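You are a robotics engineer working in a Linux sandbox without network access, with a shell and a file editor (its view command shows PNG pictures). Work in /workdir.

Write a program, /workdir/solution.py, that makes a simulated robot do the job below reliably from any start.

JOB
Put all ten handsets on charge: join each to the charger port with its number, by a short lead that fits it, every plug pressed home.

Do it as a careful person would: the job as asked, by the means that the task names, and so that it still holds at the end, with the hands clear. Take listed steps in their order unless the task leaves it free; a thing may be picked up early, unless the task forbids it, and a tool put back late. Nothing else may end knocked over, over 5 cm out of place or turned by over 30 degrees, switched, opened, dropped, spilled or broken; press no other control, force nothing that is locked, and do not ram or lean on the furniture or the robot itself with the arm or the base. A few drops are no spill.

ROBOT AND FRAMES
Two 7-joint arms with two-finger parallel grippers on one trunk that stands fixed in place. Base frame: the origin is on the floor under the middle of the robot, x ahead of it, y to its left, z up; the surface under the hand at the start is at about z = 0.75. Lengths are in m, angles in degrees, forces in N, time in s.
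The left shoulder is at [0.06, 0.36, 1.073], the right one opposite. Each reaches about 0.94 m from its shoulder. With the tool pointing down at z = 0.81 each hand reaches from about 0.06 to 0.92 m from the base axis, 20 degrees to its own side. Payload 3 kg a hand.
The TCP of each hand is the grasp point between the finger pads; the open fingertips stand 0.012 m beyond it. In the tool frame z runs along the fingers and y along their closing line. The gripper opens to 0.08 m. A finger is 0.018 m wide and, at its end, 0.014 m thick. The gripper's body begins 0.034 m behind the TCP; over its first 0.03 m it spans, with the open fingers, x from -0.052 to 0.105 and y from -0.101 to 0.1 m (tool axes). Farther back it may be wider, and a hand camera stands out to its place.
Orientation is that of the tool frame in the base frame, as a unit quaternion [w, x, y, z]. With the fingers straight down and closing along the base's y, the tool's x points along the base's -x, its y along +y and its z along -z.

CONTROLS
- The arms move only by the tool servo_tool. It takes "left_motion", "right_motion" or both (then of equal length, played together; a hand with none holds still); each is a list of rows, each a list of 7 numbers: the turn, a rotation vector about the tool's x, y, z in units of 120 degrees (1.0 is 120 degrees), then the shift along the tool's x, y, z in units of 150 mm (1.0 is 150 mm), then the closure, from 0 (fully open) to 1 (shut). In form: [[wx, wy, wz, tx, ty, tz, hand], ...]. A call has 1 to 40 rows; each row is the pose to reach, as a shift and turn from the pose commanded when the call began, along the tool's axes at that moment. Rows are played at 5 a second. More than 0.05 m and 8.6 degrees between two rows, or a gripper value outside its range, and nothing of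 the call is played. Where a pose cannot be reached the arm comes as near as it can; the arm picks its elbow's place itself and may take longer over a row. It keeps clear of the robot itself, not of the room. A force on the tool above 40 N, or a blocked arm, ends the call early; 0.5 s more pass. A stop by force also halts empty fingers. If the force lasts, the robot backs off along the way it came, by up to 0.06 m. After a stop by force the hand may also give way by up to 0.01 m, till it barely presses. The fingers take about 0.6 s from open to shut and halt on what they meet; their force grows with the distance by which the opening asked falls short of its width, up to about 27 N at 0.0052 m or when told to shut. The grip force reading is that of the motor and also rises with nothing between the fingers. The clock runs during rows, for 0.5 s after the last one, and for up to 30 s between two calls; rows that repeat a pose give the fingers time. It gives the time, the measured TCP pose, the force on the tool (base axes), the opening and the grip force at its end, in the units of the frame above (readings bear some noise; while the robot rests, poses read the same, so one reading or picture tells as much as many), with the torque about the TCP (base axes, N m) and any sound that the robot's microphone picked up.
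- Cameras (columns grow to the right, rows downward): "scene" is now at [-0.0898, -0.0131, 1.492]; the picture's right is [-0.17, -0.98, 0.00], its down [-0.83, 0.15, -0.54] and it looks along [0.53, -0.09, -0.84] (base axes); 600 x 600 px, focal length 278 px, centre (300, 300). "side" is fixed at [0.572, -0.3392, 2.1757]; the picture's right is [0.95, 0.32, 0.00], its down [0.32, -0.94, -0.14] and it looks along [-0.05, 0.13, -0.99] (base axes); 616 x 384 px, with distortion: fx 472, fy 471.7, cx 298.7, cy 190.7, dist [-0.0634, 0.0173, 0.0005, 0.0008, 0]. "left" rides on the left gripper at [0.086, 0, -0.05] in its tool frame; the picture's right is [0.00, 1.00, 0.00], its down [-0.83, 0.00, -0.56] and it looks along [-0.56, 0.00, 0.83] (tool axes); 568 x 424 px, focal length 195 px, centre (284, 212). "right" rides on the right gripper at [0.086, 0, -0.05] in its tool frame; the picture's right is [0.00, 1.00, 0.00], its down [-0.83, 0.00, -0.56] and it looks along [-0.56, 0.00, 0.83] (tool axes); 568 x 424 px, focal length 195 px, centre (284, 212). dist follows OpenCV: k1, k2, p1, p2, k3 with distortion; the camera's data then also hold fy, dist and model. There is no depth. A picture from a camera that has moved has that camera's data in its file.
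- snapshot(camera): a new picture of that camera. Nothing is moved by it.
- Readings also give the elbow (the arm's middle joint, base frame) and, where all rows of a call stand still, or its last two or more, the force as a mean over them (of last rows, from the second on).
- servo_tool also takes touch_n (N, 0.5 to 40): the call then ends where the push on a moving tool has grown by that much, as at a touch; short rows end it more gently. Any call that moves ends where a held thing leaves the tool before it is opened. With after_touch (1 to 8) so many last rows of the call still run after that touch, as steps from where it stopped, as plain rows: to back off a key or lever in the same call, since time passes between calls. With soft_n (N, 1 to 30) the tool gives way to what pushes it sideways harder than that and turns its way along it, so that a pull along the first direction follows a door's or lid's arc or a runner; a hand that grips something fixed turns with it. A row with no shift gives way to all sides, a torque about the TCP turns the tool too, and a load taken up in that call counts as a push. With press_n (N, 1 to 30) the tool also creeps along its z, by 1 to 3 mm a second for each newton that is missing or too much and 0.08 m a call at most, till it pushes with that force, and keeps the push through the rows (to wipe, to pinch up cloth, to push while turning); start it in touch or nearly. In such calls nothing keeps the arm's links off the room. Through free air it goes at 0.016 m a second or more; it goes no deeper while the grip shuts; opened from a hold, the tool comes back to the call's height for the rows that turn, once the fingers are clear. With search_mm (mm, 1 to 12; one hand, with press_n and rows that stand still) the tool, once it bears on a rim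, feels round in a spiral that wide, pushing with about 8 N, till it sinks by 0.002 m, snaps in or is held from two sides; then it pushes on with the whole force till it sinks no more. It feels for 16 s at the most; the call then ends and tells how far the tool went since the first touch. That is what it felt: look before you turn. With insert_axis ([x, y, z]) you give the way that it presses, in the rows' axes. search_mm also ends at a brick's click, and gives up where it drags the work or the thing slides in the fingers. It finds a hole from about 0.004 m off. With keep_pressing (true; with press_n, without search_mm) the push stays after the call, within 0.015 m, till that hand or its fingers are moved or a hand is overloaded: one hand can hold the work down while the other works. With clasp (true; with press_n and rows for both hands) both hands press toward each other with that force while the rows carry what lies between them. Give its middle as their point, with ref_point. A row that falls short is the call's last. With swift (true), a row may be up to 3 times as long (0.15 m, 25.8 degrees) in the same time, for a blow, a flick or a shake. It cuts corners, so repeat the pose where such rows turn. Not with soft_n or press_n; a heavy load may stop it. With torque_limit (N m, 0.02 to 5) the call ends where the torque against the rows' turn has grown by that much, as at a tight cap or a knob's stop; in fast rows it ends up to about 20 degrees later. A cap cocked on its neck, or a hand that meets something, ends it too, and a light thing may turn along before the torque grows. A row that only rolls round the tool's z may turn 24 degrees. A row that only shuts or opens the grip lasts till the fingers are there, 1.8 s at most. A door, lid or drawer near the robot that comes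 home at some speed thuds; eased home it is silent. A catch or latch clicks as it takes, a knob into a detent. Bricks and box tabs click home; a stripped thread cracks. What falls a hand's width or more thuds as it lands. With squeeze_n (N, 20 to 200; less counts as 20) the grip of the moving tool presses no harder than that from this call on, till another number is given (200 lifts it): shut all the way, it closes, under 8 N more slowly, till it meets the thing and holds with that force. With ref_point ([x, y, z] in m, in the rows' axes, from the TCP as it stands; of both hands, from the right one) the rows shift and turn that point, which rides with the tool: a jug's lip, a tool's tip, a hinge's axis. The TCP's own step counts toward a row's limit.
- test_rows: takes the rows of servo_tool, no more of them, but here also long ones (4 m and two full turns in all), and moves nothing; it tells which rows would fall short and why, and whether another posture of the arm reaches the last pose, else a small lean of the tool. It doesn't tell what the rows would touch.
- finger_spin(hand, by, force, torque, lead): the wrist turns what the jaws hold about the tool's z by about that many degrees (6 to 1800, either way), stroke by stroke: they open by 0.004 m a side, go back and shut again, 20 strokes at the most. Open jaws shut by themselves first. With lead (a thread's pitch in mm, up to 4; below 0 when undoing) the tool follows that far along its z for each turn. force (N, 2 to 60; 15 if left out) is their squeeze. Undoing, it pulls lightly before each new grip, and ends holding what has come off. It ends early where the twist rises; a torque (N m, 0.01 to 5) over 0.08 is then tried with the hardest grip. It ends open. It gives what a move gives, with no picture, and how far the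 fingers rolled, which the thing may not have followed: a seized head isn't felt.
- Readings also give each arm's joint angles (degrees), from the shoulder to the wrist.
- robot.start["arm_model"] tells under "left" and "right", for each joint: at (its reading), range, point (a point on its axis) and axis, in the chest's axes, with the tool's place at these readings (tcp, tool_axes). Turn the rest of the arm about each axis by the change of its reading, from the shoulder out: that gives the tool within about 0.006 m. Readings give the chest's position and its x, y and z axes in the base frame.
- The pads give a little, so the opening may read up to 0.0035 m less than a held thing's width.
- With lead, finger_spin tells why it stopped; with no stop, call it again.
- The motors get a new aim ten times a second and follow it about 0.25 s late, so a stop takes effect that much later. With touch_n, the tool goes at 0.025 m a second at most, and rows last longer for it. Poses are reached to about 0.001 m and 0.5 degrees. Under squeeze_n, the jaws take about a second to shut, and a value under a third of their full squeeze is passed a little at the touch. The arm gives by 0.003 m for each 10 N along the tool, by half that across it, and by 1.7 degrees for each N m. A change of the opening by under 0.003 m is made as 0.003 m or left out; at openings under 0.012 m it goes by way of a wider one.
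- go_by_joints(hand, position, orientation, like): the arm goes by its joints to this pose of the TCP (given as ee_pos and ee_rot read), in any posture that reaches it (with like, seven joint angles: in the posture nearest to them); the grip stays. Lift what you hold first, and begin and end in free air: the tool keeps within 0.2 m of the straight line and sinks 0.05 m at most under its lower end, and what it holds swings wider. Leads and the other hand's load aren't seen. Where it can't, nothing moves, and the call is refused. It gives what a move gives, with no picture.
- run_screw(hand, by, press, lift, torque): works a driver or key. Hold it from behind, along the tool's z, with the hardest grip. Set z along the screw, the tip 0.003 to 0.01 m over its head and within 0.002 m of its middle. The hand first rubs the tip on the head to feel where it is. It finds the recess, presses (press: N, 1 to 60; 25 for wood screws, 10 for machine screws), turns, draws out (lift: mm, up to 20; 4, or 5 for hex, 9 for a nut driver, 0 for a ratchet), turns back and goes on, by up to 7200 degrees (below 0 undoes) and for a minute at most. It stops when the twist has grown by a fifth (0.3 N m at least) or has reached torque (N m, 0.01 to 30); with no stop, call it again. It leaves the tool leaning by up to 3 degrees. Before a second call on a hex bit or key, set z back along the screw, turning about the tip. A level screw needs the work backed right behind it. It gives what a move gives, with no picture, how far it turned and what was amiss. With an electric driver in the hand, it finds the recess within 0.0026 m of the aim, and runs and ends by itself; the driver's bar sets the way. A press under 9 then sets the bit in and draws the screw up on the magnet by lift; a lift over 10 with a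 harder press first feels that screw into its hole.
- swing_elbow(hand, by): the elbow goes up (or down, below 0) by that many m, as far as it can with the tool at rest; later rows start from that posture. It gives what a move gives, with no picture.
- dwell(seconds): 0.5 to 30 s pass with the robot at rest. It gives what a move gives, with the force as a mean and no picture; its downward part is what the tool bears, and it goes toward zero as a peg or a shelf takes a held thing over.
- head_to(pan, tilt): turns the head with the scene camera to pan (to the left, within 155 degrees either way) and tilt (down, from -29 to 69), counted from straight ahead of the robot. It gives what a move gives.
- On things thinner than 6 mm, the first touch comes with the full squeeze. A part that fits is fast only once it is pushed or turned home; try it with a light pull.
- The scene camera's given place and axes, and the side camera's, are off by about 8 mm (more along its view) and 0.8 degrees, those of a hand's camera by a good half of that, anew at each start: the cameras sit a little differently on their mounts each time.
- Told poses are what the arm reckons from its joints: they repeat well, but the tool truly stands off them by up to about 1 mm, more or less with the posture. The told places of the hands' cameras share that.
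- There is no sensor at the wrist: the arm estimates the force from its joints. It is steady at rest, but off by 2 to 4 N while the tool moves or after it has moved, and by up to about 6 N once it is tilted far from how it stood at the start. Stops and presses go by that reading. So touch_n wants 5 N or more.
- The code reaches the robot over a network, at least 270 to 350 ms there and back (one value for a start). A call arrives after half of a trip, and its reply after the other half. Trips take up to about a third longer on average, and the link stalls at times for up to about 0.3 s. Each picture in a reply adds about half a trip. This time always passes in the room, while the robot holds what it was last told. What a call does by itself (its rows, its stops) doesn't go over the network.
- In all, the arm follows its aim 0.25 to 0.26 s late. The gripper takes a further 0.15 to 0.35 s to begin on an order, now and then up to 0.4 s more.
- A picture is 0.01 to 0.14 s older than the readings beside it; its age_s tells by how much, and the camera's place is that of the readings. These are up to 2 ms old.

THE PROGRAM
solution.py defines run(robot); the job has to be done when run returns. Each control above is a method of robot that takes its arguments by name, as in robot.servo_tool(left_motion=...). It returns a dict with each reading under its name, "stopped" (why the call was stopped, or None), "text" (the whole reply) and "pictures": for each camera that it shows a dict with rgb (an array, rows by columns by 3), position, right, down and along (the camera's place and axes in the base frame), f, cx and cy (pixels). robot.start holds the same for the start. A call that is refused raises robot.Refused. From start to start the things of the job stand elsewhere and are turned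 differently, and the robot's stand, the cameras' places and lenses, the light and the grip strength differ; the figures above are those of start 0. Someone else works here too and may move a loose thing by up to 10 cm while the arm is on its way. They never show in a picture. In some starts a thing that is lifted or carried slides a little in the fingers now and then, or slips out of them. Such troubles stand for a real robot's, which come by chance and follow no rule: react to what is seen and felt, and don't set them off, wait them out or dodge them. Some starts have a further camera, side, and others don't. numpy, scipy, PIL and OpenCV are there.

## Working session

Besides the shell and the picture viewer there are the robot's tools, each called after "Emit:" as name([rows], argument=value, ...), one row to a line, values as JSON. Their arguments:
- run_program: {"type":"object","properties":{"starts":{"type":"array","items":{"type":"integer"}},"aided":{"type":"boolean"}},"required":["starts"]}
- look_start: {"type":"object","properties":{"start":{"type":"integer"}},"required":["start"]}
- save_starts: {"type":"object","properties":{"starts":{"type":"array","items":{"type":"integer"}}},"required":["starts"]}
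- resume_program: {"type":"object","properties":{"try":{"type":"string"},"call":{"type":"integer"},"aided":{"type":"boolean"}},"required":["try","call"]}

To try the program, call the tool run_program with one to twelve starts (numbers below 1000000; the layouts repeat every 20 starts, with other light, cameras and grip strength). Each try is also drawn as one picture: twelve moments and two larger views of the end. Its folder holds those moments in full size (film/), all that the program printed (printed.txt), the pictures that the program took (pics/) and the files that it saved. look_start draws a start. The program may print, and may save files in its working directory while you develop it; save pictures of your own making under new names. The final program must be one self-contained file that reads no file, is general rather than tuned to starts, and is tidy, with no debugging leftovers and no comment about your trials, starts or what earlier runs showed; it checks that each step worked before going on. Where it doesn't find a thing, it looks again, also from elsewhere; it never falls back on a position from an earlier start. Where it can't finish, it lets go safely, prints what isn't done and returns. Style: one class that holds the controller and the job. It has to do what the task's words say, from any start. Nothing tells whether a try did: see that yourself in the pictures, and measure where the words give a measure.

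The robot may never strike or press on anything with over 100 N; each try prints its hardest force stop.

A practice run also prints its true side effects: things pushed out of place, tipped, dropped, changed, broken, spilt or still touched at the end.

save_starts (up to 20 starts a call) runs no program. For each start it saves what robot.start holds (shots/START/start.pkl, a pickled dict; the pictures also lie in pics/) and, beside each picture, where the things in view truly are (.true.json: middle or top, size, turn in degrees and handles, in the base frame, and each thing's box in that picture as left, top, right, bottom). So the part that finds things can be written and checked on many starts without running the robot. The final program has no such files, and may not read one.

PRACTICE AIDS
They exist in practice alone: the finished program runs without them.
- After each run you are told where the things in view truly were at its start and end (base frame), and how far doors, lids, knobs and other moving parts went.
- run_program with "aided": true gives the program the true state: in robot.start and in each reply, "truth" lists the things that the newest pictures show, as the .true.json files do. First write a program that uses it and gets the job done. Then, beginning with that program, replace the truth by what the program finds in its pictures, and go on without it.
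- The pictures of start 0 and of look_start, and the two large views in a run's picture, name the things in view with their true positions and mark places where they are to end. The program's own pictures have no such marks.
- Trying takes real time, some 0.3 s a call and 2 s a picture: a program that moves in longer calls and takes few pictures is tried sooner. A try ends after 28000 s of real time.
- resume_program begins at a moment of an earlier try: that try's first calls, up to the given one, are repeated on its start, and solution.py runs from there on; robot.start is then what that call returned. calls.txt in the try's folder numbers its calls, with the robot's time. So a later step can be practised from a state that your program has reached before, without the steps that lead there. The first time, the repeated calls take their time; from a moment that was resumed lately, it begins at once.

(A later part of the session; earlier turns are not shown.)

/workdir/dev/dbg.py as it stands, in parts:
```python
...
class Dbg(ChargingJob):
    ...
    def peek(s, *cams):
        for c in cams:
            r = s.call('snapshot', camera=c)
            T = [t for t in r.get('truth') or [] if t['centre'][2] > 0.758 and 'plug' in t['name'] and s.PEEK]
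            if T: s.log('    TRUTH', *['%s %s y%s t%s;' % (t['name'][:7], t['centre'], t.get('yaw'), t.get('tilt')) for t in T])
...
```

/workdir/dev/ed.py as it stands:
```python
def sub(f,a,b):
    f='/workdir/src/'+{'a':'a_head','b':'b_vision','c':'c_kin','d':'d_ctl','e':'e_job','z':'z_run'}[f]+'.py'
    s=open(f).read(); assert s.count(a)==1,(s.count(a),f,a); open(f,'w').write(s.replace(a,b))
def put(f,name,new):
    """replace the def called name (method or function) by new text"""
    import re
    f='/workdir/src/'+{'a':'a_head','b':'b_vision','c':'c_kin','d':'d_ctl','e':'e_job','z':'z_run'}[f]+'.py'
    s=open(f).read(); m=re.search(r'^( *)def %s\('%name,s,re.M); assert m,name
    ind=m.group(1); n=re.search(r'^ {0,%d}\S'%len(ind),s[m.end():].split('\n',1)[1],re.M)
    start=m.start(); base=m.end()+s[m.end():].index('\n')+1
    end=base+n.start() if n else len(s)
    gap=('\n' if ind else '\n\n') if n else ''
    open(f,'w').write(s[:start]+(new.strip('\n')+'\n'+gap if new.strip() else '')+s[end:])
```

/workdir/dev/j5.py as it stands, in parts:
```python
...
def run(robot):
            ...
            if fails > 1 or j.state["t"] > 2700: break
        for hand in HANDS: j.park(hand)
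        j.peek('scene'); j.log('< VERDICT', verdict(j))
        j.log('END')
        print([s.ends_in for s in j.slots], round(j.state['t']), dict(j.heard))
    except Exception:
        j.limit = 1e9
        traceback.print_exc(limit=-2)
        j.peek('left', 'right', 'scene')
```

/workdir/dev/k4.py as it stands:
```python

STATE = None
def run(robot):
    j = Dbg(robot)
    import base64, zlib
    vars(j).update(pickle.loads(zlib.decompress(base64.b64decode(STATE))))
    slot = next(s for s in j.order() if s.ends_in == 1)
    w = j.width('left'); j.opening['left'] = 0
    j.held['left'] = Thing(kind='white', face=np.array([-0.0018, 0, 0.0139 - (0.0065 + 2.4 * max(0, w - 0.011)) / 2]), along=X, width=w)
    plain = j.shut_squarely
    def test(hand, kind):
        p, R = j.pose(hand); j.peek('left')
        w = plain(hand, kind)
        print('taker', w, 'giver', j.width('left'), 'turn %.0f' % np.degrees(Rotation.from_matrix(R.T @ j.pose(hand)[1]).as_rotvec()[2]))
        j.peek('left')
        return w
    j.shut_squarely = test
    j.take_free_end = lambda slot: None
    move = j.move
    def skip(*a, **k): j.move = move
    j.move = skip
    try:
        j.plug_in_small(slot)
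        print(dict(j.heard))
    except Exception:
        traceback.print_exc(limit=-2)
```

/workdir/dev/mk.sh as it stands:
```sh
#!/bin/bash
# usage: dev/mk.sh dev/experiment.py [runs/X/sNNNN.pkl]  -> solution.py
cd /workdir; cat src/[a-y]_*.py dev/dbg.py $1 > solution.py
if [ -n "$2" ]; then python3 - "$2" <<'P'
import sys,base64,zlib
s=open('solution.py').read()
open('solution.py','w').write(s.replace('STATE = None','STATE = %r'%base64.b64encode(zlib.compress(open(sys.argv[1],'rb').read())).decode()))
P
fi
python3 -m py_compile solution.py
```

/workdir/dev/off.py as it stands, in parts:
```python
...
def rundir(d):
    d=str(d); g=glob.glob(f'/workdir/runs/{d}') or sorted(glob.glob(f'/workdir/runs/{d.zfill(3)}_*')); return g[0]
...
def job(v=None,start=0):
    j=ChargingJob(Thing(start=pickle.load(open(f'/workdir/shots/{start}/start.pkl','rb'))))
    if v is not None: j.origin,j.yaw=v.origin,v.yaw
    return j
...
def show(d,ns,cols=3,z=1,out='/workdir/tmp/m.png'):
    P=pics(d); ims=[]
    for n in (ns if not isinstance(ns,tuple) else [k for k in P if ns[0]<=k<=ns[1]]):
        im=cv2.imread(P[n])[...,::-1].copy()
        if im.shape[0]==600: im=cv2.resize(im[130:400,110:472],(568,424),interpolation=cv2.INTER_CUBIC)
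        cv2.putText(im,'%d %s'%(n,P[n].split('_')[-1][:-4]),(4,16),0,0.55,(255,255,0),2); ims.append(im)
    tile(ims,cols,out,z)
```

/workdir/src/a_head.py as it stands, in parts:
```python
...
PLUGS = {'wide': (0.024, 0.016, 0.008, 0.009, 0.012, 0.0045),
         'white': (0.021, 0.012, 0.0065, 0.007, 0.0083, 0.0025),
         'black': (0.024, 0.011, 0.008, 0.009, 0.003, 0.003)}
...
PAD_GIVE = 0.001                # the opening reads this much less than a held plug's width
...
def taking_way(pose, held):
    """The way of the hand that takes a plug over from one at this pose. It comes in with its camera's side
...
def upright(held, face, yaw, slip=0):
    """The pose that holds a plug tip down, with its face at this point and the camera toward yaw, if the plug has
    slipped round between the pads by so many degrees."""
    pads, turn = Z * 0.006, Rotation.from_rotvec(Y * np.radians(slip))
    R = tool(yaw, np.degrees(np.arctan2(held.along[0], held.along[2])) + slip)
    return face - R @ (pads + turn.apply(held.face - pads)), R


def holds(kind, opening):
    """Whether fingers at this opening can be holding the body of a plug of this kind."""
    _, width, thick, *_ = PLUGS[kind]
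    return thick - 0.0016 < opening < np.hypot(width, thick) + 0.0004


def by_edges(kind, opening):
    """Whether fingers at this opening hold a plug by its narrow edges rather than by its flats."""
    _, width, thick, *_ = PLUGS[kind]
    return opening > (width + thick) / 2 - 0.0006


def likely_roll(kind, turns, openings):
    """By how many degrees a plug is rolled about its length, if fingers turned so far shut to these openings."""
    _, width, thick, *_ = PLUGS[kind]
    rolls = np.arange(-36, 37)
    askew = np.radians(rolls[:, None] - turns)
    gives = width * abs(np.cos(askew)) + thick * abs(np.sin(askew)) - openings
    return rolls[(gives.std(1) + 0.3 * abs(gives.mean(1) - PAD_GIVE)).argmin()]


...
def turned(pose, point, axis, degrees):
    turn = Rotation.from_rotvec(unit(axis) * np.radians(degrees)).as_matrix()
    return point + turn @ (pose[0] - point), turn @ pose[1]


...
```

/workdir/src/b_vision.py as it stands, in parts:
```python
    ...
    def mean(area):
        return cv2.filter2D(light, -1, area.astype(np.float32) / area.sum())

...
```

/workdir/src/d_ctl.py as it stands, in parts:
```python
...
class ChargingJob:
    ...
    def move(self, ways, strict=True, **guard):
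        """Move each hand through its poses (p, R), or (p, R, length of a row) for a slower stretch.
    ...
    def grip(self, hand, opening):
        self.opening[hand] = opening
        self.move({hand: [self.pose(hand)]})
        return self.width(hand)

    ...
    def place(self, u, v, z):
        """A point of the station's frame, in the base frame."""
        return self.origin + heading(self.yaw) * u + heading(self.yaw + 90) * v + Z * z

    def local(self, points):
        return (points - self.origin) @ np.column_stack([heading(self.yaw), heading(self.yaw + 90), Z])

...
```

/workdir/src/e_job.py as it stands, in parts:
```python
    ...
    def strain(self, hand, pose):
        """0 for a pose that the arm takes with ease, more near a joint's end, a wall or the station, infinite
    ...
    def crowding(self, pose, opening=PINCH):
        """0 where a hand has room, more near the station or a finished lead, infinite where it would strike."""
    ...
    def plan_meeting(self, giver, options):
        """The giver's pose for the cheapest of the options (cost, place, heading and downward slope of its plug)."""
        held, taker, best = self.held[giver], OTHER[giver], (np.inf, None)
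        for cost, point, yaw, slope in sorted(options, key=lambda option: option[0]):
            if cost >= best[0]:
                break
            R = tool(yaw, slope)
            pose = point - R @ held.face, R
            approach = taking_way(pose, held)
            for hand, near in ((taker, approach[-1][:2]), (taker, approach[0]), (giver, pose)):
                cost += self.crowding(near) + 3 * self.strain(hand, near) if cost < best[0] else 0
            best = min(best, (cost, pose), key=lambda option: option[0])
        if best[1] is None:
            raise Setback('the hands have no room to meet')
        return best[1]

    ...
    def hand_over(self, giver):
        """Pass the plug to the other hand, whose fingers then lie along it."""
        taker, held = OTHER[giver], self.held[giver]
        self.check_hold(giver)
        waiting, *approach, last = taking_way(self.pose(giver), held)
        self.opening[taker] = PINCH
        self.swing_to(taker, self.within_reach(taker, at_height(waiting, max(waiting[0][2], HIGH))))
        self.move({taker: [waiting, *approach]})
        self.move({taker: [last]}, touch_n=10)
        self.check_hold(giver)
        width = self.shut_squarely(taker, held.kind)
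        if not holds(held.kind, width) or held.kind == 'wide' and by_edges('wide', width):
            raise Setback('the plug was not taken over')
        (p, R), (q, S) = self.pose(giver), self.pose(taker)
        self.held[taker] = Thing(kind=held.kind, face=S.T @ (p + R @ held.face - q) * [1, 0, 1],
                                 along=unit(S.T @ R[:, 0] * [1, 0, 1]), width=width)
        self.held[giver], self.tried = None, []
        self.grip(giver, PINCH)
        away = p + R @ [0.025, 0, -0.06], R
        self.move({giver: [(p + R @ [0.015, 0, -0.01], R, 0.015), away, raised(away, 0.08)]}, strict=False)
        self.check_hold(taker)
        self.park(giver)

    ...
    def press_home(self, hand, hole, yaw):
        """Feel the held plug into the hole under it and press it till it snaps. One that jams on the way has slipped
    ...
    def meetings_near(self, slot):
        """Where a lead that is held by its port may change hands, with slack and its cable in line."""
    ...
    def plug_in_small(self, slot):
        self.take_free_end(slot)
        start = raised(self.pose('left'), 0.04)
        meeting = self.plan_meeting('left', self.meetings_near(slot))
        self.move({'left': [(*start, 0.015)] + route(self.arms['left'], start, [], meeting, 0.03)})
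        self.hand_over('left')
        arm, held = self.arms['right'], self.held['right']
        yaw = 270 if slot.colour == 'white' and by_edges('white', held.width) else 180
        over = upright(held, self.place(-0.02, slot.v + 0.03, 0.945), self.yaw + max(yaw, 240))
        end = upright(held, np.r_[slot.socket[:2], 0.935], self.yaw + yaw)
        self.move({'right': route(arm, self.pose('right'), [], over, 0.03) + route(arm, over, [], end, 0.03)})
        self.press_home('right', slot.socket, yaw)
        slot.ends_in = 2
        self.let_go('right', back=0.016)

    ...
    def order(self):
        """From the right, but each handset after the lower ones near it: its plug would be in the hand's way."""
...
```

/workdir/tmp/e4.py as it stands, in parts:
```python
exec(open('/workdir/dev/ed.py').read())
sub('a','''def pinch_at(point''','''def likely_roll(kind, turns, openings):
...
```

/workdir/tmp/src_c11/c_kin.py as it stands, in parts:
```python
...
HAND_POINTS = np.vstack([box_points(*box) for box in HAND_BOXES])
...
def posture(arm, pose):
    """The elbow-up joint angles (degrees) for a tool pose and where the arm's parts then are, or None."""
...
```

View /workdir/tmp/m.png

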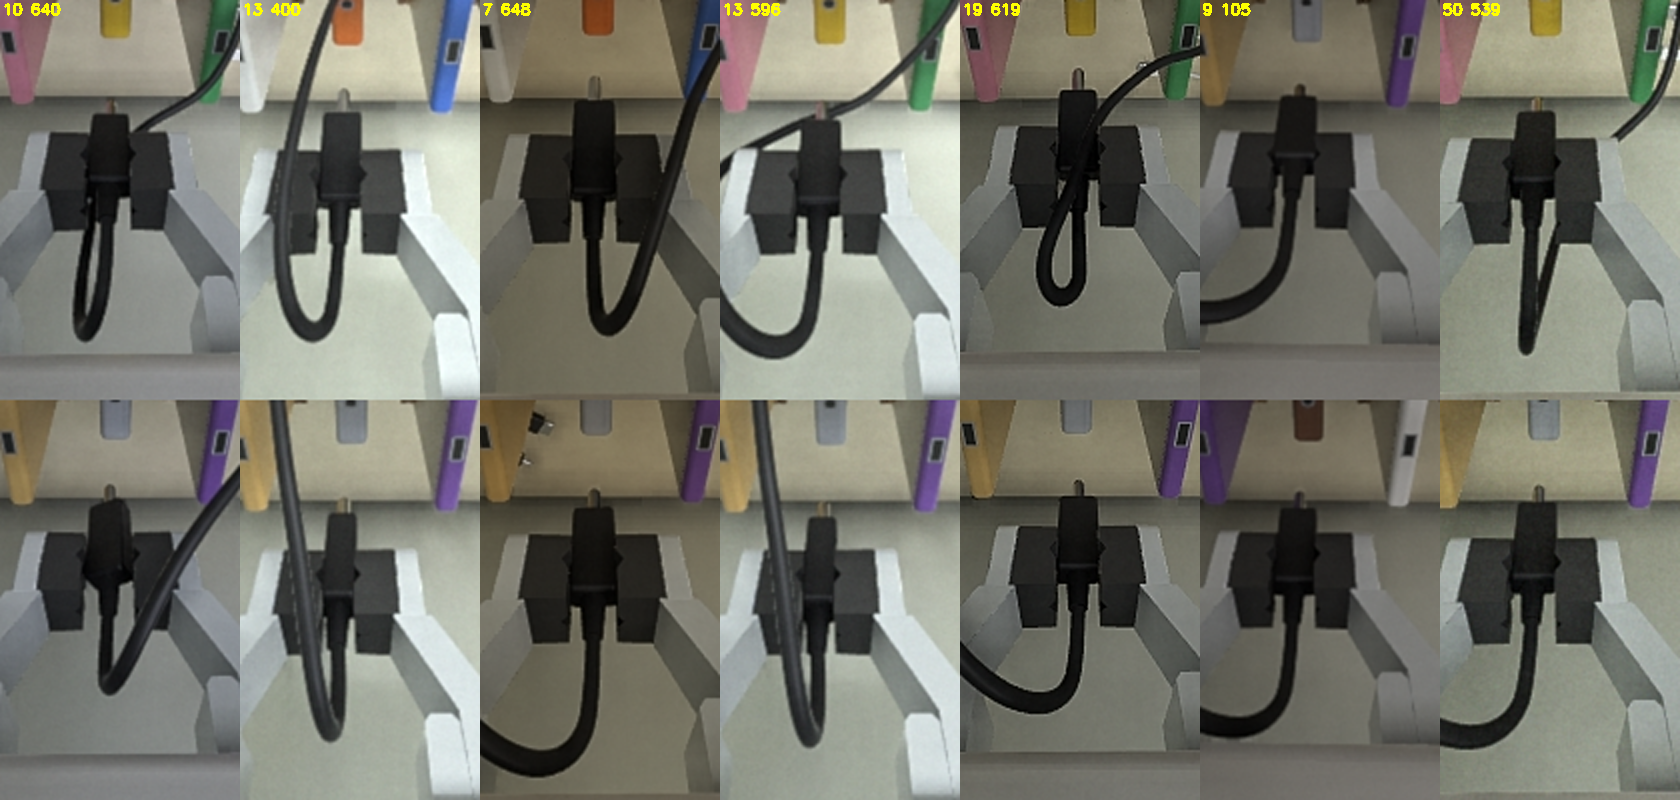

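```bash
cd /workdir; cat src/c_kin.py; cat > tmp/c1.py <<'E'
exec(open('/workdir/dev/off.py').read())
for run in ['031_start40','031_start42','031_start47','031_start48','031_start50','031_start45']:
    st=pickle.load(open(sorted(glob.glob(rundir(run)+'/s*.pkl'))[0],'rb')); j=job(); vars(j).update(st)
    print(run, j.origin, round(j.yaw,1))
    for slot in j.order():
        slot.ends_in=1
        held=j.held['left']=Thing(kind=slot.colour, face=np.array([-0.002,0,0.0096]), along=X, width=0.0105)
        pose=j.plan_meeting('left', j.meetings_near(slot))
        last=taking_way(pose,held)[-1][:2]
        out=[]
        for r in (0,45,64,90,116):
            q=turned(last,last[0],last[1][:,2],r)
            body=j.local(q[0]+HAND_POINTS@q[1].T)
            f=posture(j.arms['right'],q)
            out.append('%.1f/%.1f'%(j.crowding(q,0.022),j.strain('right',q)))
        print('  ',slot.number,slot.colour[0],np.round(j.local(last[0])-[0,slot.v,0],3),'hd %.0f sl %.0f'%(np.degrees(np.arctan2(last[1][1,2],last[1][0,2]))-j.yaw,np.degrees(np.arcsin(-last[1][2,2]))),*out, 'cam', np.round(q[1][:,0],1))
        slot.ends_in=2
E
python3 tmp/c1.py
```

```text
# ---------------------------------------------------------------- arms

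HAND_POINTS = np.vstack([box_points(*box) for box in HAND_BOXES])


def finger_points(opening):
    return grid([-0.009, 0.009], np.outer([-1, 1], opening / 2 + np.array([0, 0.016])).ravel(), [-0.03, -0.01, 0.012])


def arm_chain(model, chest, side):
    axes = np.array(model['axis'], float)
    return Thing(side=side, at=np.radians(model['at']), limits=np.array(model['range'], float),
                 points=np.array(model['point']) + chest, axes=axes / np.linalg.norm(axes, axis=1)[:, None],
                 tcp=np.array(model['tcp']) + chest, R=np.array(model['tool_axes'], float).T)


def forward(arm, q):
    """The tool's pose, and each joint's point and axis, at the joint angles q (radians)."""
    R, t, points, axes = np.eye(3), np.zeros(3), [], []
    for point, axis, change in zip(arm.points, arm.axes, q - arm.at):
        points.append(R @ point + t)
        axes.append(R @ axis)
        R = R @ cv2.Rodrigues(axis * change)[0]
        t = points[-1] - R @ point
    return R @ arm.tcp + t, R @ arm.R, np.array(points), np.array(axes)


def swing(arm, p):
    """How far the arm is swung toward the other one when its tool is at p, in degrees."""
    return np.degrees(np.arctan2(arm.side * (arm.points[0, 1] - p[1]), p[0] - arm.points[0, 0]))


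def tilt_and_yaw(arm, pose):
    """The tool's tilt (a rotation vector) and its camera's heading, wound the way that the wrist must wind."""
    p, R = pose
    tilt = Rotation.align_vectors([R[:, 2]], [-Z])[0]
    x, y, _ = tilt.inv().apply(R[:, 0])
    return np.r_[tilt.as_rotvec(), wound(np.degrees(np.arctan2(y, x)), arm.side * (135 - swing(arm, p)))]


def posture(arm, pose):
    """The elbow-up joint angles (degrees) for a tool pose and where the arm's parts then are, or None."""
    p, R = pose
    swung = swing(arm, p)
    q = np.radians([0.8 * swung, 0, 0.2 * swung, 130, 0, 55, arm.side * tilt_and_yaw(arm, pose)[3] - 180 + swung])
    for _ in range(25):
        tcp, axes_now, points, axes = forward(arm, q)
        miss = np.r_[p - tcp, 0.3 * cv2.Rodrigues(R @ axes_now.T)[0].ravel()]
        if np.linalg.norm(miss) < 5e-4:
            elbow, wrist = points[3], points[5]
            forearm = wrist + FOREARM @ [-arm.side * axes[5], unit(elbow - wrist)]
            return Thing(angles=wound(np.degrees(q), arm.limits.mean(1)), elbow=elbow, wrist=wrist, forearm=forearm)
        J = np.vstack([np.cross(axes, tcp - points).T, 0.3 * axes.T])
        step = J.T @ np.linalg.solve(J @ J.T + 2e-4 * np.eye(6), miss)
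        q = q + step * min(1, 0.4 / np.abs(step).max())
    return None


def route(arm, start, via, end, step=0.046):
    """Evenly spaced poses from start through the points via to end, turning the way that the wrist allows."""
    points = np.array([start[0], *via, end[0]])
    gone = np.r_[0, np.cumsum(np.linalg.norm(np.diff(points, axis=0), axis=1))]
    first, last = tilt_and_yaw(arm, start), tilt_and_yaw(arm, end)
    degrees = np.linalg.norm(np.r_[np.degrees(last - first)[:3], last[3] - first[3]])
    way = []
    for share in np.linspace(0, 1, int(max(gone[-1] / step, degrees / 7.6)) + 2)[1:]:
        *tilt, yaw = first + (last - first) * share
        way.append((np.array([np.interp(share * gone[-1], gone, column) for column in points.T]),
                    Rotation.from_rotvec(tilt).as_matrix() @ tool(yaw)))
    return way
031_start40 [ 0.4813 -0.1028  0.    ] 0.0
   9 b [-0.056  0.054  0.927] hd 105 sl 45 0.0/0.0 inf/0.0 2.1/0.0 0.0/0.0 0.0/0.0 cam [-0.9  0.1  0.3]
   10 w [-0.052  0.056  0.926] hd 120 sl 45 2.7/0.0 inf/0.0 inf/0.0 2.7/0.0 2.5/0.0 cam [-0.9 -0.2  0.3]
   7 b [-0.06   0.083  0.957] hd 90 sl 45 0.0/0.0 1.4/0.0 1.1/0.0 0.3/0.0 0.0/0.0 cam [-0.9  0.3  0.3]
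   8 w [-0.057  0.059  0.959] hd 105 sl 60 1.6/0.0 2.3/0.0 2.3/0.0 1.9/0.0 1.2/0.0 cam [-1.   0.1  0.2]
   5 b [-0.09   0.083  0.897] hd 90 sl 45 0.0/0.0 0.5/0.0 0.7/0.0 0.0/0.0 0.0/0.0 cam [-0.9  0.3  0.3]
   6 w [-0.057  0.059  0.959] hd 105 sl 60 1.6/0.0 2.3/0.0 2.3/0.0 1.9/0.0 1.2/0.0 cam [-1.   0.1  0.2]
   2 b [-0.057  0.088  0.901] hd 105 sl 60 0.0/0.0 inf/0.0 inf/0.0 0.0/0.0 0.0/0.0 cam [-1.   0.1  0.2]
   4 w [-0.117  0.059  0.899] hd 105 sl 60 1.4/0.0 1.3/0.0 0.9/0.0 0.0/0.0 0.0/0.0 cam [-1.   0.1  0.2]
   3 w [-0.057  0.089  0.929] hd 105 sl 60 1.9/0.0 2.7/0.0 2.9/0.0 2.2/0.0 1.7/0.0 cam [-1.   0.1  0.2]
   1 w [-0.06   0.084  0.926] hd 90 sl 45 1.4/0.0 2.4/0.0 2.4/0.0 1.4/0.0 0.8/0.0 cam [-0.9  0.3  0.3]
031_start42 [ 0.4822 -0.1024  0.    ] 0.2
   9 b [-0.056  0.054  0.927] hd 105 sl 45 0.0/0.0 inf/0.0 2.1/0.0 0.0/0.0 0.0/0.0 cam [-0.9  0.1  0.3]
   10 w [-0.052  0.056  0.926] hd 120 sl 45 2.7/0.0 inf/0.0 inf/0.0 2.7/0.0 2.5/0.0 cam [-0.9 -0.2  0.3]
   7 b [-0.09   0.088  0.901] hd 90 sl 60 0.0/0.0 0.1/0.0 0.2/0.0 0.0/0.0 0.0/0.0 cam [-0.9  0.4  0.2]
   8 w [-0.057  0.059  0.959] hd 105 sl 60 1.6/0.0 2.3/0.0 2.3/0.0 1.9/0.0 1.2/0.0 cam [-1.   0.1  0.2]
   5 b [-0.09   0.083  0.897] hd 90 sl 45 0.0/0.0 0.5/0.0 0.7/0.0 0.0/0.0 0.0/0.0 cam [-0.9  0.3  0.3]
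   6 w [-0.057  0.059  0.959] hd 105 sl 60 1.6/0.0 2.3/0.0 2.3/0.0 1.9/0.0 1.2/0.0 cam [-1.   0.1  0.2]
   2 b [-0.057  0.088  0.901] hd 105 sl 60 0.0/0.0 inf/0.0 inf/0.0 0.0/0.0 0.0/0.0 cam [-1.   0.1  0.2]
   4 w [-0.117  0.059  0.899] hd 105 sl 60 1.4/0.0 1.3/0.0 0.9/0.0 0.0/0.0 0.0/0.0 cam [-1.   0.1  0.2]
   3 w [-0.057  0.089  0.929] hd 105 sl 60 1.9/0.0 2.7/0.0 2.9/0.0 2.2/0.0 1.7/0.0 cam [-1.   0.1  0.2]
   1 w [-0.06   0.084  0.926] hd 90 sl 45 1.4/0.0 2.4/0.0 2.4/0.0 1.4/0.0 0.8/0.0 cam [-0.9  0.3  0.3]
031_start47 [ 0.4318 -0.153   0.    ] 0.0
   9 b [-0.052  0.055  0.957] hd 120 sl 45 0.0/0.0 1.1/0.0 0.5/0.0 0.0/0.0 0.0/0.0 cam [-0.9 -0.2  0.3]
   10 w [-0.052  0.056  0.926] hd 120 sl 45 2.7/0.0 inf/0.0 inf/0.0 2.7/0.0 2.5/0.0 cam [-0.9 -0.2  0.3]
   7 b [-0.082  0.092  0.901] hd 135 sl 60 0.4/0.0 1.6/0.0 2.1/0.0 0.7/0.0 0.2/0.0 cam [-0.9 -0.4  0.2]
   8 w [-0.052  0.056  0.956] hd 120 sl 45 2.6/0.0 4.0/0.0 3.2/0.0 2.6/0.0 2.1/0.0 cam [-0.9 -0.2  0.3]
   5 b [-0.087  0.088  0.901] hd 105 sl 60 0.2/0.0 0.0/0.0 0.3/0.0 0.4/0.0 0.0/0.0 cam [-1.   0.1  0.2]
   6 w [-0.057  0.059  0.959] hd 105 sl 60 1.6/0.0 2.3/0.0 2.3/0.0 1.9/0.0 1.2/0.0 cam [-1.   0.1  0.2]
   2 b [-0.09   0.053  0.897] hd 90 sl 45 0.0/0.0 0.2/0.0 0.4/0.0 0.0/0.0 0.0/0.0 cam [-0.9  0.3  0.3]
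   4 w [-0.06   0.084  0.956] hd 90 sl 45 1.4/0.0 1.9/0.0 2.0/0.0 1.0/0.0 1.2/0.0 cam [-0.9  0.3  0.3]
   3 w [-0.057  0.059  0.959] hd 105 sl 60 1.6/0.0 2.3/0.0 2.3/0.0 1.9/0.0 1.2/0.0 cam [-1.   0.1  0.2]
   1 w [-0.06   0.054  0.926] hd 90 sl 45 1.8/0.0 3.6/0.0 2.4/0.0 1.4/0.0 1.2/0.0 cam [-0.9  0.3  0.3]
031_start48 [ 0.5316 -0.1535  0.    ] -0.0
   9 b [-0.056  0.054  0.927] hd 105 sl 45 0.0/0.0 inf/0.0 2.1/0.0 0.0/0.0 0.0/0.0 cam [-0.9  0.1  0.3]
   10 w [-0.052  0.056  0.926] hd 120 sl 45 2.7/0.0 inf/0.0 inf/0.0 2.7/0.0 2.5/0.0 cam [-0.9 -0.2  0.3]
   7 b [-0.09   0.083  0.897] hd 90 sl 45 0.0/0.0 0.5/0.0 0.7/0.0 0.0/0.0 0.0/0.0 cam [-0.9  0.3  0.3]
   8 w [-0.057  0.059  0.959] hd 105 sl 60 1.6/0.0 2.3/0.0 2.3/0.0 1.9/0.0 1.2/0.0 cam [-1.   0.1  0.2]
   5 b [-0.09   0.083  0.897] hd 90 sl 45 0.0/0.0 0.5/0.0 0.7/0.0 0.0/0.0 0.0/0.0 cam [-0.9  0.3  0.3]
   6 w [-0.12   0.059  0.899] hd 90 sl 60 1.0/0.0 0.5/0.0 0.0/0.0 0.0/0.0 0.0/0.0 cam [-0.9  0.4  0.2]
   2 b [-0.057  0.088  0.901] hd 105 sl 60 0.0/0.0 inf/0.0 inf/0.0 0.0/0.0 0.0/0.0 cam [-1.   0.1  0.2]
   4 w [-0.117  0.059  0.899] hd 105 sl 60 1.4/0.0 1.3/0.0 0.9/0.0 0.0/0.0 0.0/0.0 cam [-1.   0.1  0.2]
   3 w [-0.12   0.059  0.899] hd 90 sl 60 1.0/0.0 0.5/0.0 0.0/0.0 0.0/0.0 0.0/0.0 cam [-0.9  0.4  0.2]
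   1 w [-0.117  0.059  0.899] hd 105 sl 60 0.2/0.0 1.3/0.0 0.9/0.0 0.0/0.0 0.0/0.0 cam [-1.   0.1  0.2]
031_start50 [ 0.4318 -0.1528  0.    ] 0.0
   9 b [-0.052  0.055  0.957] hd 120 sl 45 0.0/0.0 1.1/0.0 0.5/0.0 0.0/0.0 0.0/0.0 cam [-0.9 -0.2  0.3]
   10 w [-0.052  0.056  0.926] hd 120 sl 45 2.7/0.0 inf/0.0 inf/0.0 2.7/0.0 2.5/0.0 cam [-0.9 -0.2  0.3]
   7 b [-0.082  0.092  0.901] hd 135 sl 60 0.4/0.0 1.6/0.0 2.1/0.0 0.7/0.0 0.2/0.0 cam [-0.9 -0.4  0.2]
   8 w [-0.052  0.056  0.956] hd 120 sl 45 2.6/0.0 4.0/0.0 3.2/0.0 2.6/0.0 2.1/0.0 cam [-0.9 -0.2  0.3]
   5 b [-0.087  0.088  0.901] hd 105 sl 60 0.2/0.0 0.0/0.0 0.3/0.0 0.4/0.0 0.0/0.0 cam [-1.   0.1  0.2]
   6 w [-0.057  0.059  0.959] hd 105 sl 60 1.6/0.0 2.3/0.0 2.3/0.0 1.9/0.0 1.2/0.0 cam [-1.   0.1  0.2]
   2 b [-0.09   0.053  0.897] hd 90 sl 45 0.0/0.0 0.2/0.0 0.4/0.0 0.0/0.0 0.0/0.0 cam [-0.9  0.3  0.3]
   4 w [-0.06   0.084  0.956] hd 90 sl 45 1.4/0.0 1.9/0.0 2.0/0.0 1.0/0.0 1.2/0.0 cam [-0.9  0.3  0.3]
   3 w [-0.057  0.059  0.959] hd 105 sl 60 1.6/0.0 2.3/0.0 2.3/0.0 1.9/0.0 1.2/0.0 cam [-1.   0.1  0.2]
   1 w [-0.06   0.054  0.926] hd 90 sl 45 1.8/0.0 3.6/0.0 2.4/0.0 1.5/0.0 1.2/0.0 cam [-0.9  0.3  0.3]
031_start45 [ 0.4319 -0.153   0.    ] -0.0
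   9 b [-0.052  0.055  0.957] hd 120 sl 45 0.0/0.0 1.1/0.0 0.5/0.0 0.0/0.0 0.0/0.0 cam [-0.9 -0.2  0.3]
   10 w [-0.052  0.056  0.926] hd 120 sl 45 2.7/0.0 inf/0.0 inf/0.0 2.7/0.0 2.5/0.0 cam [-0.9 -0.2  0.3]
   7 b [-0.082  0.092  0.901] hd 135 sl 60 0.4/0.0 1.6/0.0 2.1/0.0 0.7/0.0 0.2/0.0 cam [-0.9 -0.4  0.2]
   8 w [-0.052  0.056  0.956] hd 120 sl 45 2.6/0.0 4.0/0.0 3.2/0.0 2.6/0.0 2.1/0.0 cam [-0.9 -0.2  0.3]
   5 b [-0.087  0.088  0.901] hd 105 sl 60 0.2/0.0 0.0/0.0 0.3/0.0 0.4/0.0 0.0/0.0 cam [-1.   0.1  0.2]
   6 w [-0.057  0.059  0.959] hd 105 sl 60 1.6/0.0 2.3/0.0 2.3/0.0 1.9/0.0 1.2/0.0 cam [-1.   0.1  0.2]
   2 b [-0.09   0.053  0.897] hd 90 sl 45 0.0/0.0 0.2/0.0 0.4/0.0 0.0/0.0 0.0/0.0 cam [-0.9  0.3  0.3]
   4 w [-0.06   0.084  0.956] hd 90 sl 45 1.4/0.0 1.9/0.0 2.0/0.0 1.0/0.0 1.2/0.0 cam [-0.9  0.3  0.3]
   3 w [-0.057  0.059  0.959] hd 105 sl 60 1.6/0.0 2.3/0.0 2.3/0.0 1.9/0.0 1.2/0.0 cam [-1.   0.1  0.2]
   1 w [-0.06   0.054  0.926] hd 90 sl 45 1.8/0.0 3.6/0.0 2.4/0.0 1.4/0.0 1.2/0.0 cam [-0.9  0.3  0.3]
```

```bash
cd /workdir; cp -r src tmp/src_c12; cat > tmp/e5.py <<'E'
exec(open('/workdir/dev/ed.py').read())
put('a','likely_roll','''
def by_flats(kind, opening):
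    """Whether fingers at this opening lie squarely on a plug's flats."""
    return abs(opening + PAD_GIVE - PLUGS[kind][2]) < 0.0014


def flats_at(kind, turns, openings):
    """The turn about a plug's length at which fingers meet its flats, if at these turns they shut to these openings."""
    _, width, thick, *_ = PLUGS[kind]
    guesses = np.arange(-30, 127)
    askew = np.radians(guesses[:, None] - turns)
    gives = thick * abs(np.cos(askew)) + width * abs(np.sin(askew)) - openings
    return guesses[(gives.std(1) + 0.3 * abs(gives.mean(1) - PAD_GIVE) + 1e-8 * guesses).argmin()]
''')
put('e','shut_squarely','''
    def shut_squarely(self, hand, held):
        """Shut the fingers on the flats of a small plug that the other hand holds. The first grip is across that
        hand's, which trues a plug that was picked up aslant. Where it is too wide, it tells how to turn the next."""
        p, R = self.pose(hand)
        turns, openings = [0, 90], [held.width]
        for _ in range(4):
            self.opening[hand] = 0.024
            if len(turns) > 2:
                self.grip(hand, 0.024)
            self.move({hand: [turned((p, R), p, R[:, 2], turns[-1])]})
            openings.append(self.grip(hand, 0))
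            if by_flats(held.kind, openings[-1]):
                break
            turns.append(flats_at(held.kind, turns, openings))
        return openings[-1]
''')
sub('e',"""        width = self.shut_squarely(taker, held.kind)
        if not holds(held.kind, width) or held.kind == 'wide' and by_edges('wide', width):
""","""        width = self.grip(taker, 0) if held.kind == 'wide' else self.shut_squarely(taker, held)
        if not holds(held.kind, width) or held.kind != 'black' and by_edges(held.kind, width):
""")
sub('e',"""            approach = taking_way(pose, held)
            for hand, near in ((taker, approach[-1][:2]), (taker, approach[0]), (giver, pose)):
                cost += self.crowding(near) + 3 * self.strain(hand, near) if cost < best[0] else 0
""","""            waiting, *_, (p, S, _) = taking_way(pose, held)
            for hand, near in ((taker, (p, S)), (taker, waiting), (giver, pose)):
                cost += self.crowding(near) + 3 * self.strain(hand, near) if cost < best[0] else 0
            if held.kind != 'wide' and cost < best[0]:
                cost += max(self.crowding(turned((p, S), p, S[:, 2], turn)) for turn in (30, 50, 70, 90))
""")
sub('e',"""        yaw = 270 if slot.colour == 'white' and by_edges('white', held.width) else 180
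        over = upright(held, self.place(-0.02, slot.v + 0.03, 0.945), self.yaw + max(yaw, 240))
        end = upright(held, np.r_[slot.socket[:2], 0.935], self.yaw + yaw)
""","""        over = upright(held, self.place(-0.02, slot.v + 0.03, 0.945), self.yaw + 200)
        end = upright(held, np.r_[slot.socket[:2], 0.935], self.yaw + 180)
""")
sub('e',"self.press_home('right', slot.socket, yaw)","self.press_home('right', slot.socket, 180)")
E
python3 tmp/e5.py; python3 tmp/c1.py | head -45 | cut -c1-100; python3 - <<'E'
exec(open('/workdir/dev/off.py').read())
print(flats_at('white',[0,90],[0.0123,0.0104]), flats_at('white',[0,90],[0.006,0.011]), flats_at('white',[0,90,64],[0.0123,0.0104,0.0126]), flats_at('black',[0,90],[0.012,0.0115]), flats_at('white',[0,90],[0.008,0.012]))
E
sed -i 's/def test(hand, kind)/def test(hand, kind)/' dev/k4.py; python3 - <<'E'
s=open('/workdir/dev/k4.py').read()
s=s.replace("j.peek('left')\n        return w","j.peek('left', 'right', 'scene')\n        return w").replace("        print(dict(j.heard))","        print(dict(j.heard)); j.peek('right', 'scene')")
open('/workdir/dev/k4.py','w').write(s)
E
dev/mk.sh dev/k4.py runs/031_start40/s0158.pkl
```

```text
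031_start40 [ 0.4813 -0.1028  0.    ] 0.0
   9 b [-0.056  0.054  0.957] hd 105 sl 45 0.0/0.0 0.0/0.0 0.0/0.0 0.0/0.0 0.0/0.0 cam [-0.9  0.1  0
   10 w [-0.082  0.056  0.956] hd 120 sl 45 1.7/0.0 2.7/0.0 2.2/0.0 1.4/0.0 1.2/0.0 cam [-0.9 -0.2  
   7 b [-0.116  0.084  0.927] hd 105 sl 45 0.0/0.0 0.0/0.0 0.0/0.0 0.0/0.0 0.0/0.0 cam [-0.9  0.1  0
   8 w [-0.057  0.059  0.959] hd 105 sl 60 1.6/0.0 2.3/0.0 2.3/0.0 1.9/0.0 1.2/0.0 cam [-1.   0.1  0
   5 b [-0.09   0.083  0.897] hd 90 sl 45 0.0/0.0 0.5/0.0 0.7/0.0 0.0/0.0 0.0/0.0 cam [-0.9  0.3  0.
   6 w [-0.12   0.089  0.899] hd 90 sl 60 1.0/0.0 0.5/0.0 0.0/0.0 0.0/0.0 0.0/0.0 cam [-0.9  0.4  0.
   2 b [-0.09   0.083  0.897] hd 90 sl 45 0.0/0.0 0.0/0.0 0.0/0.0 0.0/0.0 0.0/0.0 cam [-0.9  0.3  0.
   4 w [-0.12   0.089  0.899] hd 90 sl 60 1.0/0.0 0.4/0.0 0.0/0.0 0.0/0.0 0.0/0.0 cam [-0.9  0.4  0.
   3 w [-0.12   0.059  0.899] hd 90 sl 60 1.0/0.0 0.5/0.0 0.0/0.0 0.0/0.0 0.0/0.0 cam [-0.9  0.4  0.
   1 w [-0.09   0.089  0.899] hd 90 sl 60 0.0/0.0 1.4/0.0 0.9/0.0 0.0/0.0 0.0/0.0 cam [-0.9  0.4  0.
031_start42 [ 0.4822 -0.1024  0.    ] 0.2
   9 b [-0.056  0.054  0.957] hd 105 sl 45 0.0/0.0 0.0/0.0 0.0/0.0 0.0/0.0 0.0/0.0 cam [-0.9  0.1  0
   10 w [-0.082  0.056  0.956] hd 120 sl 45 1.7/0.0 2.7/0.0 2.2/0.0 1.4/0.0 1.2/0.0 cam [-0.9 -0.2  
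   7 b [-0.09   0.088  0.901] hd 90 sl 60 0.0/0.0 0.1/0.0 0.2/0.0 0.0/0.0 0.0/0.0 cam [-0.9  0.4  0.
   8 w [-0.057  0.059  0.959] hd 105 sl 60 1.6/0.0 2.3/0.0 2.3/0.0 1.9/0.0 1.2/0.0 cam [-1.   0.1  0
   5 b [-0.09   0.083  0.897] hd 90 sl 45 0.0/0.0 0.5/0.0 0.7/0.0 0.0/0.0 0.0/0.0 cam [-0.9  0.3  0.
   6 w [-0.12   0.089  0.899] hd 90 sl 60 1.0/0.0 0.5/0.0 0.0/0.0 0.0/0.0 0.0/0.0 cam [-0.9  0.4  0.
   2 b [-0.09   0.083  0.897] hd 90 sl 45 0.0/0.0 0.0/0.0 0.0/0.0 0.0/0.0 0.0/0.0 cam [-0.9  0.3  0.
   4 w [-0.12   0.089  0.899] hd 90 sl 60 1.0/0.0 0.4/0.0 0.0/0.0 0.0/0.0 0.0/0.0 cam [-0.9  0.4  0.
   3 w [-0.12   0.059  0.899] hd 90 sl 60 1.0/0.0 0.5/0.0 0.0/0.0 0.0/0.0 0.0/0.0 cam [-0.9  0.4  0.
   1 w [-0.09   0.089  0.899] hd 90 sl 60 0.0/0.0 1.4/0.0 0.9/0.0 0.0/0.0 0.0/0.0 cam [-0.9  0.4  0.
031_start47 [ 0.4318 -0.153   0.    ] 0.0
   9 b [-0.082  0.055  0.957] hd 120 sl 45 0.0/0.1 0.0/0.1 0.0/0.1 0.0/0.1 0.0/0.1 cam [-0.9 -0.2  0
   10 w [-0.079  0.059  0.956] hd 135 sl 45 1.6/0.0 2.6/0.0 2.6/0.0 1.9/0.0 1.8/0.0 cam [-0.9 -0.4  
   7 b [-0.112  0.092  0.901] hd 135 sl 60 0.0/0.1 0.0/0.1 0.0/0.1 0.0/0.1 0.0/0.1 cam [-0.9 -0.4  0
   8 w [-0.057  0.059  0.959] hd 105 sl 60 1.6/0.5 2.3/0.5 2.3/0.5 1.9/0.5 1.2/0.5 cam [-1.   0.1  0
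   5 b [-0.087  0.088  0.901] hd 105 sl 60 0.2/0.0 0.0/0.0 0.3/0.0 0.4/0.0 0.0/0.0 cam [-1.   0.1  0
   6 w [-0.057  0.059  0.959] hd 105 sl 60 1.6/0.0 2.3/0.0 2.3/0.0 1.9/0.0 1.2/0.0 cam [-1.   0.1  0
   2 b [-0.09   0.053  0.897] hd 90 sl 45 0.0/0.0 0.2/0.0 0.4/0.0 0.0/0.0 0.0/0.0 cam [-0.9  0.3  0.
   4 w [-0.117  0.059  0.899] hd 105 sl 60 1.4/0.0 1.3/0.0 0.9/0.0 0.0/0.0 0.0/0.0 cam [-1.   0.1  0
   3 w [-0.116  0.055  0.926] hd 105 sl 45 1.8/0.0 1.8/0.0 1.1/0.0 0.1/0.0 0.0/0.0 cam [-0.9  0.1  0
   1 w [-0.06   0.089  0.929] hd 90 sl 60 0.8/0.0 1.9/0.0 1.8/0.0 0.8/0.0 0.4/0.0 cam [-0.9  0.4  0.
031_start48 [ 0.5316 -0.1535  0.    ] -0.0
   9 b [-0.09   0.053  0.897] hd 90 sl 45 0.0/0.0 0.0/0.0 0.0/0.0 0.0/0.0 0.0/0.0 cam [-0.9  0.3  0.
   10 w [-0.12   0.054  0.896] hd 90 sl 45 0.9/0.2 0.2/0.2 0.0/0.2 0.0/0.2 0.0/0.2 cam [-0.9  0.3  0
   7 b [-0.09   0.083  0.897] hd 90 sl 45 0.0/0.0 0.5/0.0 0.7/0.0 0.0/0.0 0.0/0.0 cam [-0.9  0.3  0.
   8 w [-0.12   0.089  0.899] hd 90 sl 60 1.0/0.0 0.5/0.0 0.0/0.0 0.0/0.0 0.0/0.0 cam [-0.9  0.4  0.
   5 b [-0.09   0.083  0.897] hd 90 sl 45 0.0/0.0 0.5/0.0 0.7/0.0 0.0/0.0 0.0/0.0 cam [-0.9  0.3  0.
   6 w [-0.12   0.059  0.899] hd 90 sl 60 1.0/0.0 0.5/0.0 0.0/0.0 0.0/0.0 0.0/0.0 cam [-0.9  0.4  0.
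   2 b [-0.09   0.083  0.897] hd 90 sl 45 0.0/0.0 0.0/0.0 0.0/0.0 0.0/0.0 0.0/0.0 cam [-0.9  0.3  0.
   4 w [-0.12   0.089  0.899] hd 90 sl 60 1.0/0.0 0.4/0.0 0.0/0.0 0.0/0.0 0.0/0.0 cam [-0.9  0.4  0.
   3 w [-0.12   0.059  0.899] hd 90 sl 60 1.0/0.0 0.5/0.0 0.0/0.0 0.0/0.0 0.0/0.0 cam [-0.9  0.4  0.
   1 w [-0.12   0.089  0.899] hd 90 sl 60 0.0/0.0 0.4/0.0 0.0/0.0 0.0/0.0 0.0/0.0 cam [-0.9  0.4  0.
031_start50 [ 0.4318 -0.1528  0.    ] 0.0
59 -5 119 52 -14
```

```bash
cd /workdir; sed -i 's/^    j.move = skip$//' dev/k4.py; dev/mk.sh dev/k4.py runs/031_start40/s0158.pkl
```

```text
(no output)
```

Emit:
resume_program(try="031_start40", call=169, aided=true)

```text
start 40: the program ran to its end; ended at 400 s after 22 calls; force stops 0; side effects: none; picture: runs/036_start40/film.png
truly, at the start (base frame, m): short white lead middle [0.637, 0.218, 0.752]; wide white plug middle [0.585, 0.145, 0.754], turned -2.0 degrees; narrow white plug middle [0.627, 0.15, 0.753], turned 107.0 degrees; short black lead middle [0.364, -0.5, 0.752]; wide black plug middle [0.348, -0.411, 0.754], turned 87.0 degrees; round-pin black plug middle [0.39, -0.414, 0.754], turned -109.0 degrees; short white lead middle [0.52, 0.238, 0.752]; wide white plug middle [0.5, 0.15, 0.754], turned -89.0 degrees; narrow white plug middle [0.542, 0.151, 0.753], turned 93.0 degrees; short white lead middle [0.38, 0.23, 0.756]; wide white plug middle [0.338, 0.153, 0.754], turned -105.0 degrees; narrow white plug middle [0.378, 0.142, 0.753], turned -79.0 degrees; short black lead middle [0.67, -0.495, 0.752]; wide black plug middle [0.67, -0.404, 0.754], turned 77.0 degrees; round-pin black plug middle [0.711, -0.414, 0.754], turned -118.0 degrees; short white lead middle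 [0.57, -0.426, 0.752]
truly, at the end (base frame, m): short white lead middle [0.637, 0.218, 0.752]; wide white plug middle [0.585, 0.145, 0.754], turned -2.0 degrees; narrow white plug middle [0.627, 0.15, 0.753], turned 107.0 degrees; short black lead middle [0.517, -0.268, 0.881]; wide black plug middle [0.482, -0.236, 0.789], turned -90.0 degrees; round-pin black plug middle [0.558, -0.236, 0.883], turned -180.0 degrees; short white lead middle [0.52, 0.238, 0.752]; wide white plug middle [0.5, 0.15, 0.754], turned -89.0 degrees; narrow white plug middle [0.542, 0.151, 0.753], turned 93.0 degrees; short white lead middle [0.498, -0.242, 0.889]; wide white plug middle [0.481, -0.274, 0.79], turned -89.0 degrees; narrow white plug middle [0.558, -0.274, 0.914], turned 89.0 degrees; short black lead middle [0.67, -0.495, 0.752]; wide black plug middle [0.67, -0.404, 0.754], turned 77.0 degrees; round-pin black plug middle [0.711, -0.414, 0.754], turned -118.0 degrees; short white lead middle [0.57, -0.426, 0.752]
taker 0.006 giver 0.0109 turn 90
{'snap': 1}
```

```bash
cd /workdir; cut -c1-230 runs/036_start40/log.txt; python3 - <<'E'
exec(open('/workdir/dev/off.py').read())
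show('036_start40',(0,100),3,0.9)
E
```

```text
> plug_in_small [<slot 10>]
#1 t=356.6 r=5 servo left_=5 | p=[0.3886, -0.1973, 0.9442] w=0.0123 F=[1.0, -0.8, -2.5] q=[55, 22, 6, 132, 7, -19, -8] 
>> hand_over [left]
#2 t=359.5 r=8 go_by hand=right | p=[0.425, -0.2609, 1.0603] w=0.0322 F=[0.6, -0.5, 0.6] q=[7, -15, -10, 139, 35, 84, -135] 
#3 t=361.7 r=10 servo right=7 | p=[0.4051, -0.2255, 0.9637] w=0.0322 F=[2.3, 0.3, 0.7] q=[11, -8, -7, 148, 42, 70, -142] 
#4 t=363.1 r=11 servo touch=10 right=3 | p=[0.4004, -0.2174, 0.9543] w=0.0322 F=[0.4, 0.6, 1.3] q=[12, -8, -6, 149, 43, 68, -142] 
#5 t=363.1 r=12 snaps camer=left 
#6 t=366.7 r=15 servo right=11 | p=[0.4001, -0.2172, 0.9543] w=0.0242 F=[-0.4, 0.6, -0.6] q=[8, -8, -3, 149, 44, 69, -52] 
#7 t=368.2 r=17 servo right=1 | p=[0.4002, -0.2177, 0.9546] w=0.0060 F=[0.2, -0.2, 1.2] q=[8, -8, -3, 149, 43, 69, -52] 
#8 t=368.2 r=18 snaps camer=left 
#9 t=368.2 r=19 snaps camer=right 
#10 t=368.2 r=20 snaps camer=scene 
#11 t=371.2 r=22 servo left_=1 | p=[0.3887, -0.1976, 0.9445] w=0.0319 F=[1.3, -0.8, -3.3] q=[55, 22, 6, 132, 6, -18, -8] 
#12 t=374.9 r=26 servo left_=6 | p=[0.3583, -0.1458, 1.0494] w=0.0319 F=[0.0, 0.4, -3.8] q=[48, 0, 15, 142, 20, -8, -17] 
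#13 t=376.7 r=27 servo left_=1 | p=[0.3579, -0.1452, 1.0597] w=0.0319 F=[2.5, -0.9, -3.3] q=[45, -2, 17, 142, 15, -6, -13] 
#14 t=380.6 r=32 go_by hand=left | p=[0.3591, 0.4001, 1.4002] w=0.0319 F=[0.7, 0.9, -1.5] q=[-5, -34, -2, 101, -1, 113, -56] 
<< hand_over None [None <held white face [-0.0002 -0.      0.0224] w 0.0060>]
#15 t=383.7 r=37 servo right=11 | p=[0.5576, -0.2741, 0.957] w=0.0060 F=[-1.2, 1.0, 0.1] q=[-1, 2, 11, 134, -1, 44, 10] 
>> press_home [right [ 0.558  -0.2745  0.902 ] 180]
#16 t=383.7 r=38 snaps camer=right 
#17 t=385.6 r=40 servo right=3 | p=[0.5587, -0.2745, 0.9398] w=0.0060 F=[-0.4, 0.9, 1.1] q=[-1, 4, 11, 135, 0, 41, 10] 
#18 t=394.6 r=56 servo right=10 press=20 searc=5 | p=[0.5578, -0.272, 0.9261] w=0.0060 F=[-1.0, -1.2, 3.6] q=[-1, 6, 11, 136, -2, 39, 12] STOP  10 (right hand): sank the right : [-0.0012, 0.0025, -0.0057] heard: snap
#19 t=396.0 r=59 servo right=1 | p=[0.558, -0.2717, 0.9251] w=0.0260 F=[-0.7, -0.8, 1.9] q=[-1, 6, 11, 136, -2, 39, 12] 
#20 t=398.8 r=62 servo right=10 | p=[0.5736, -0.2718, 1.0658] w=0.0260 F=[0.3, -0.1, -1.1] q=[-1, -4, 10, 124, 1, 60, 10] 
#21 t=398.8 r=63 snaps camer=right 
#22 t=398.8 r=64 snaps camer=scene 
```

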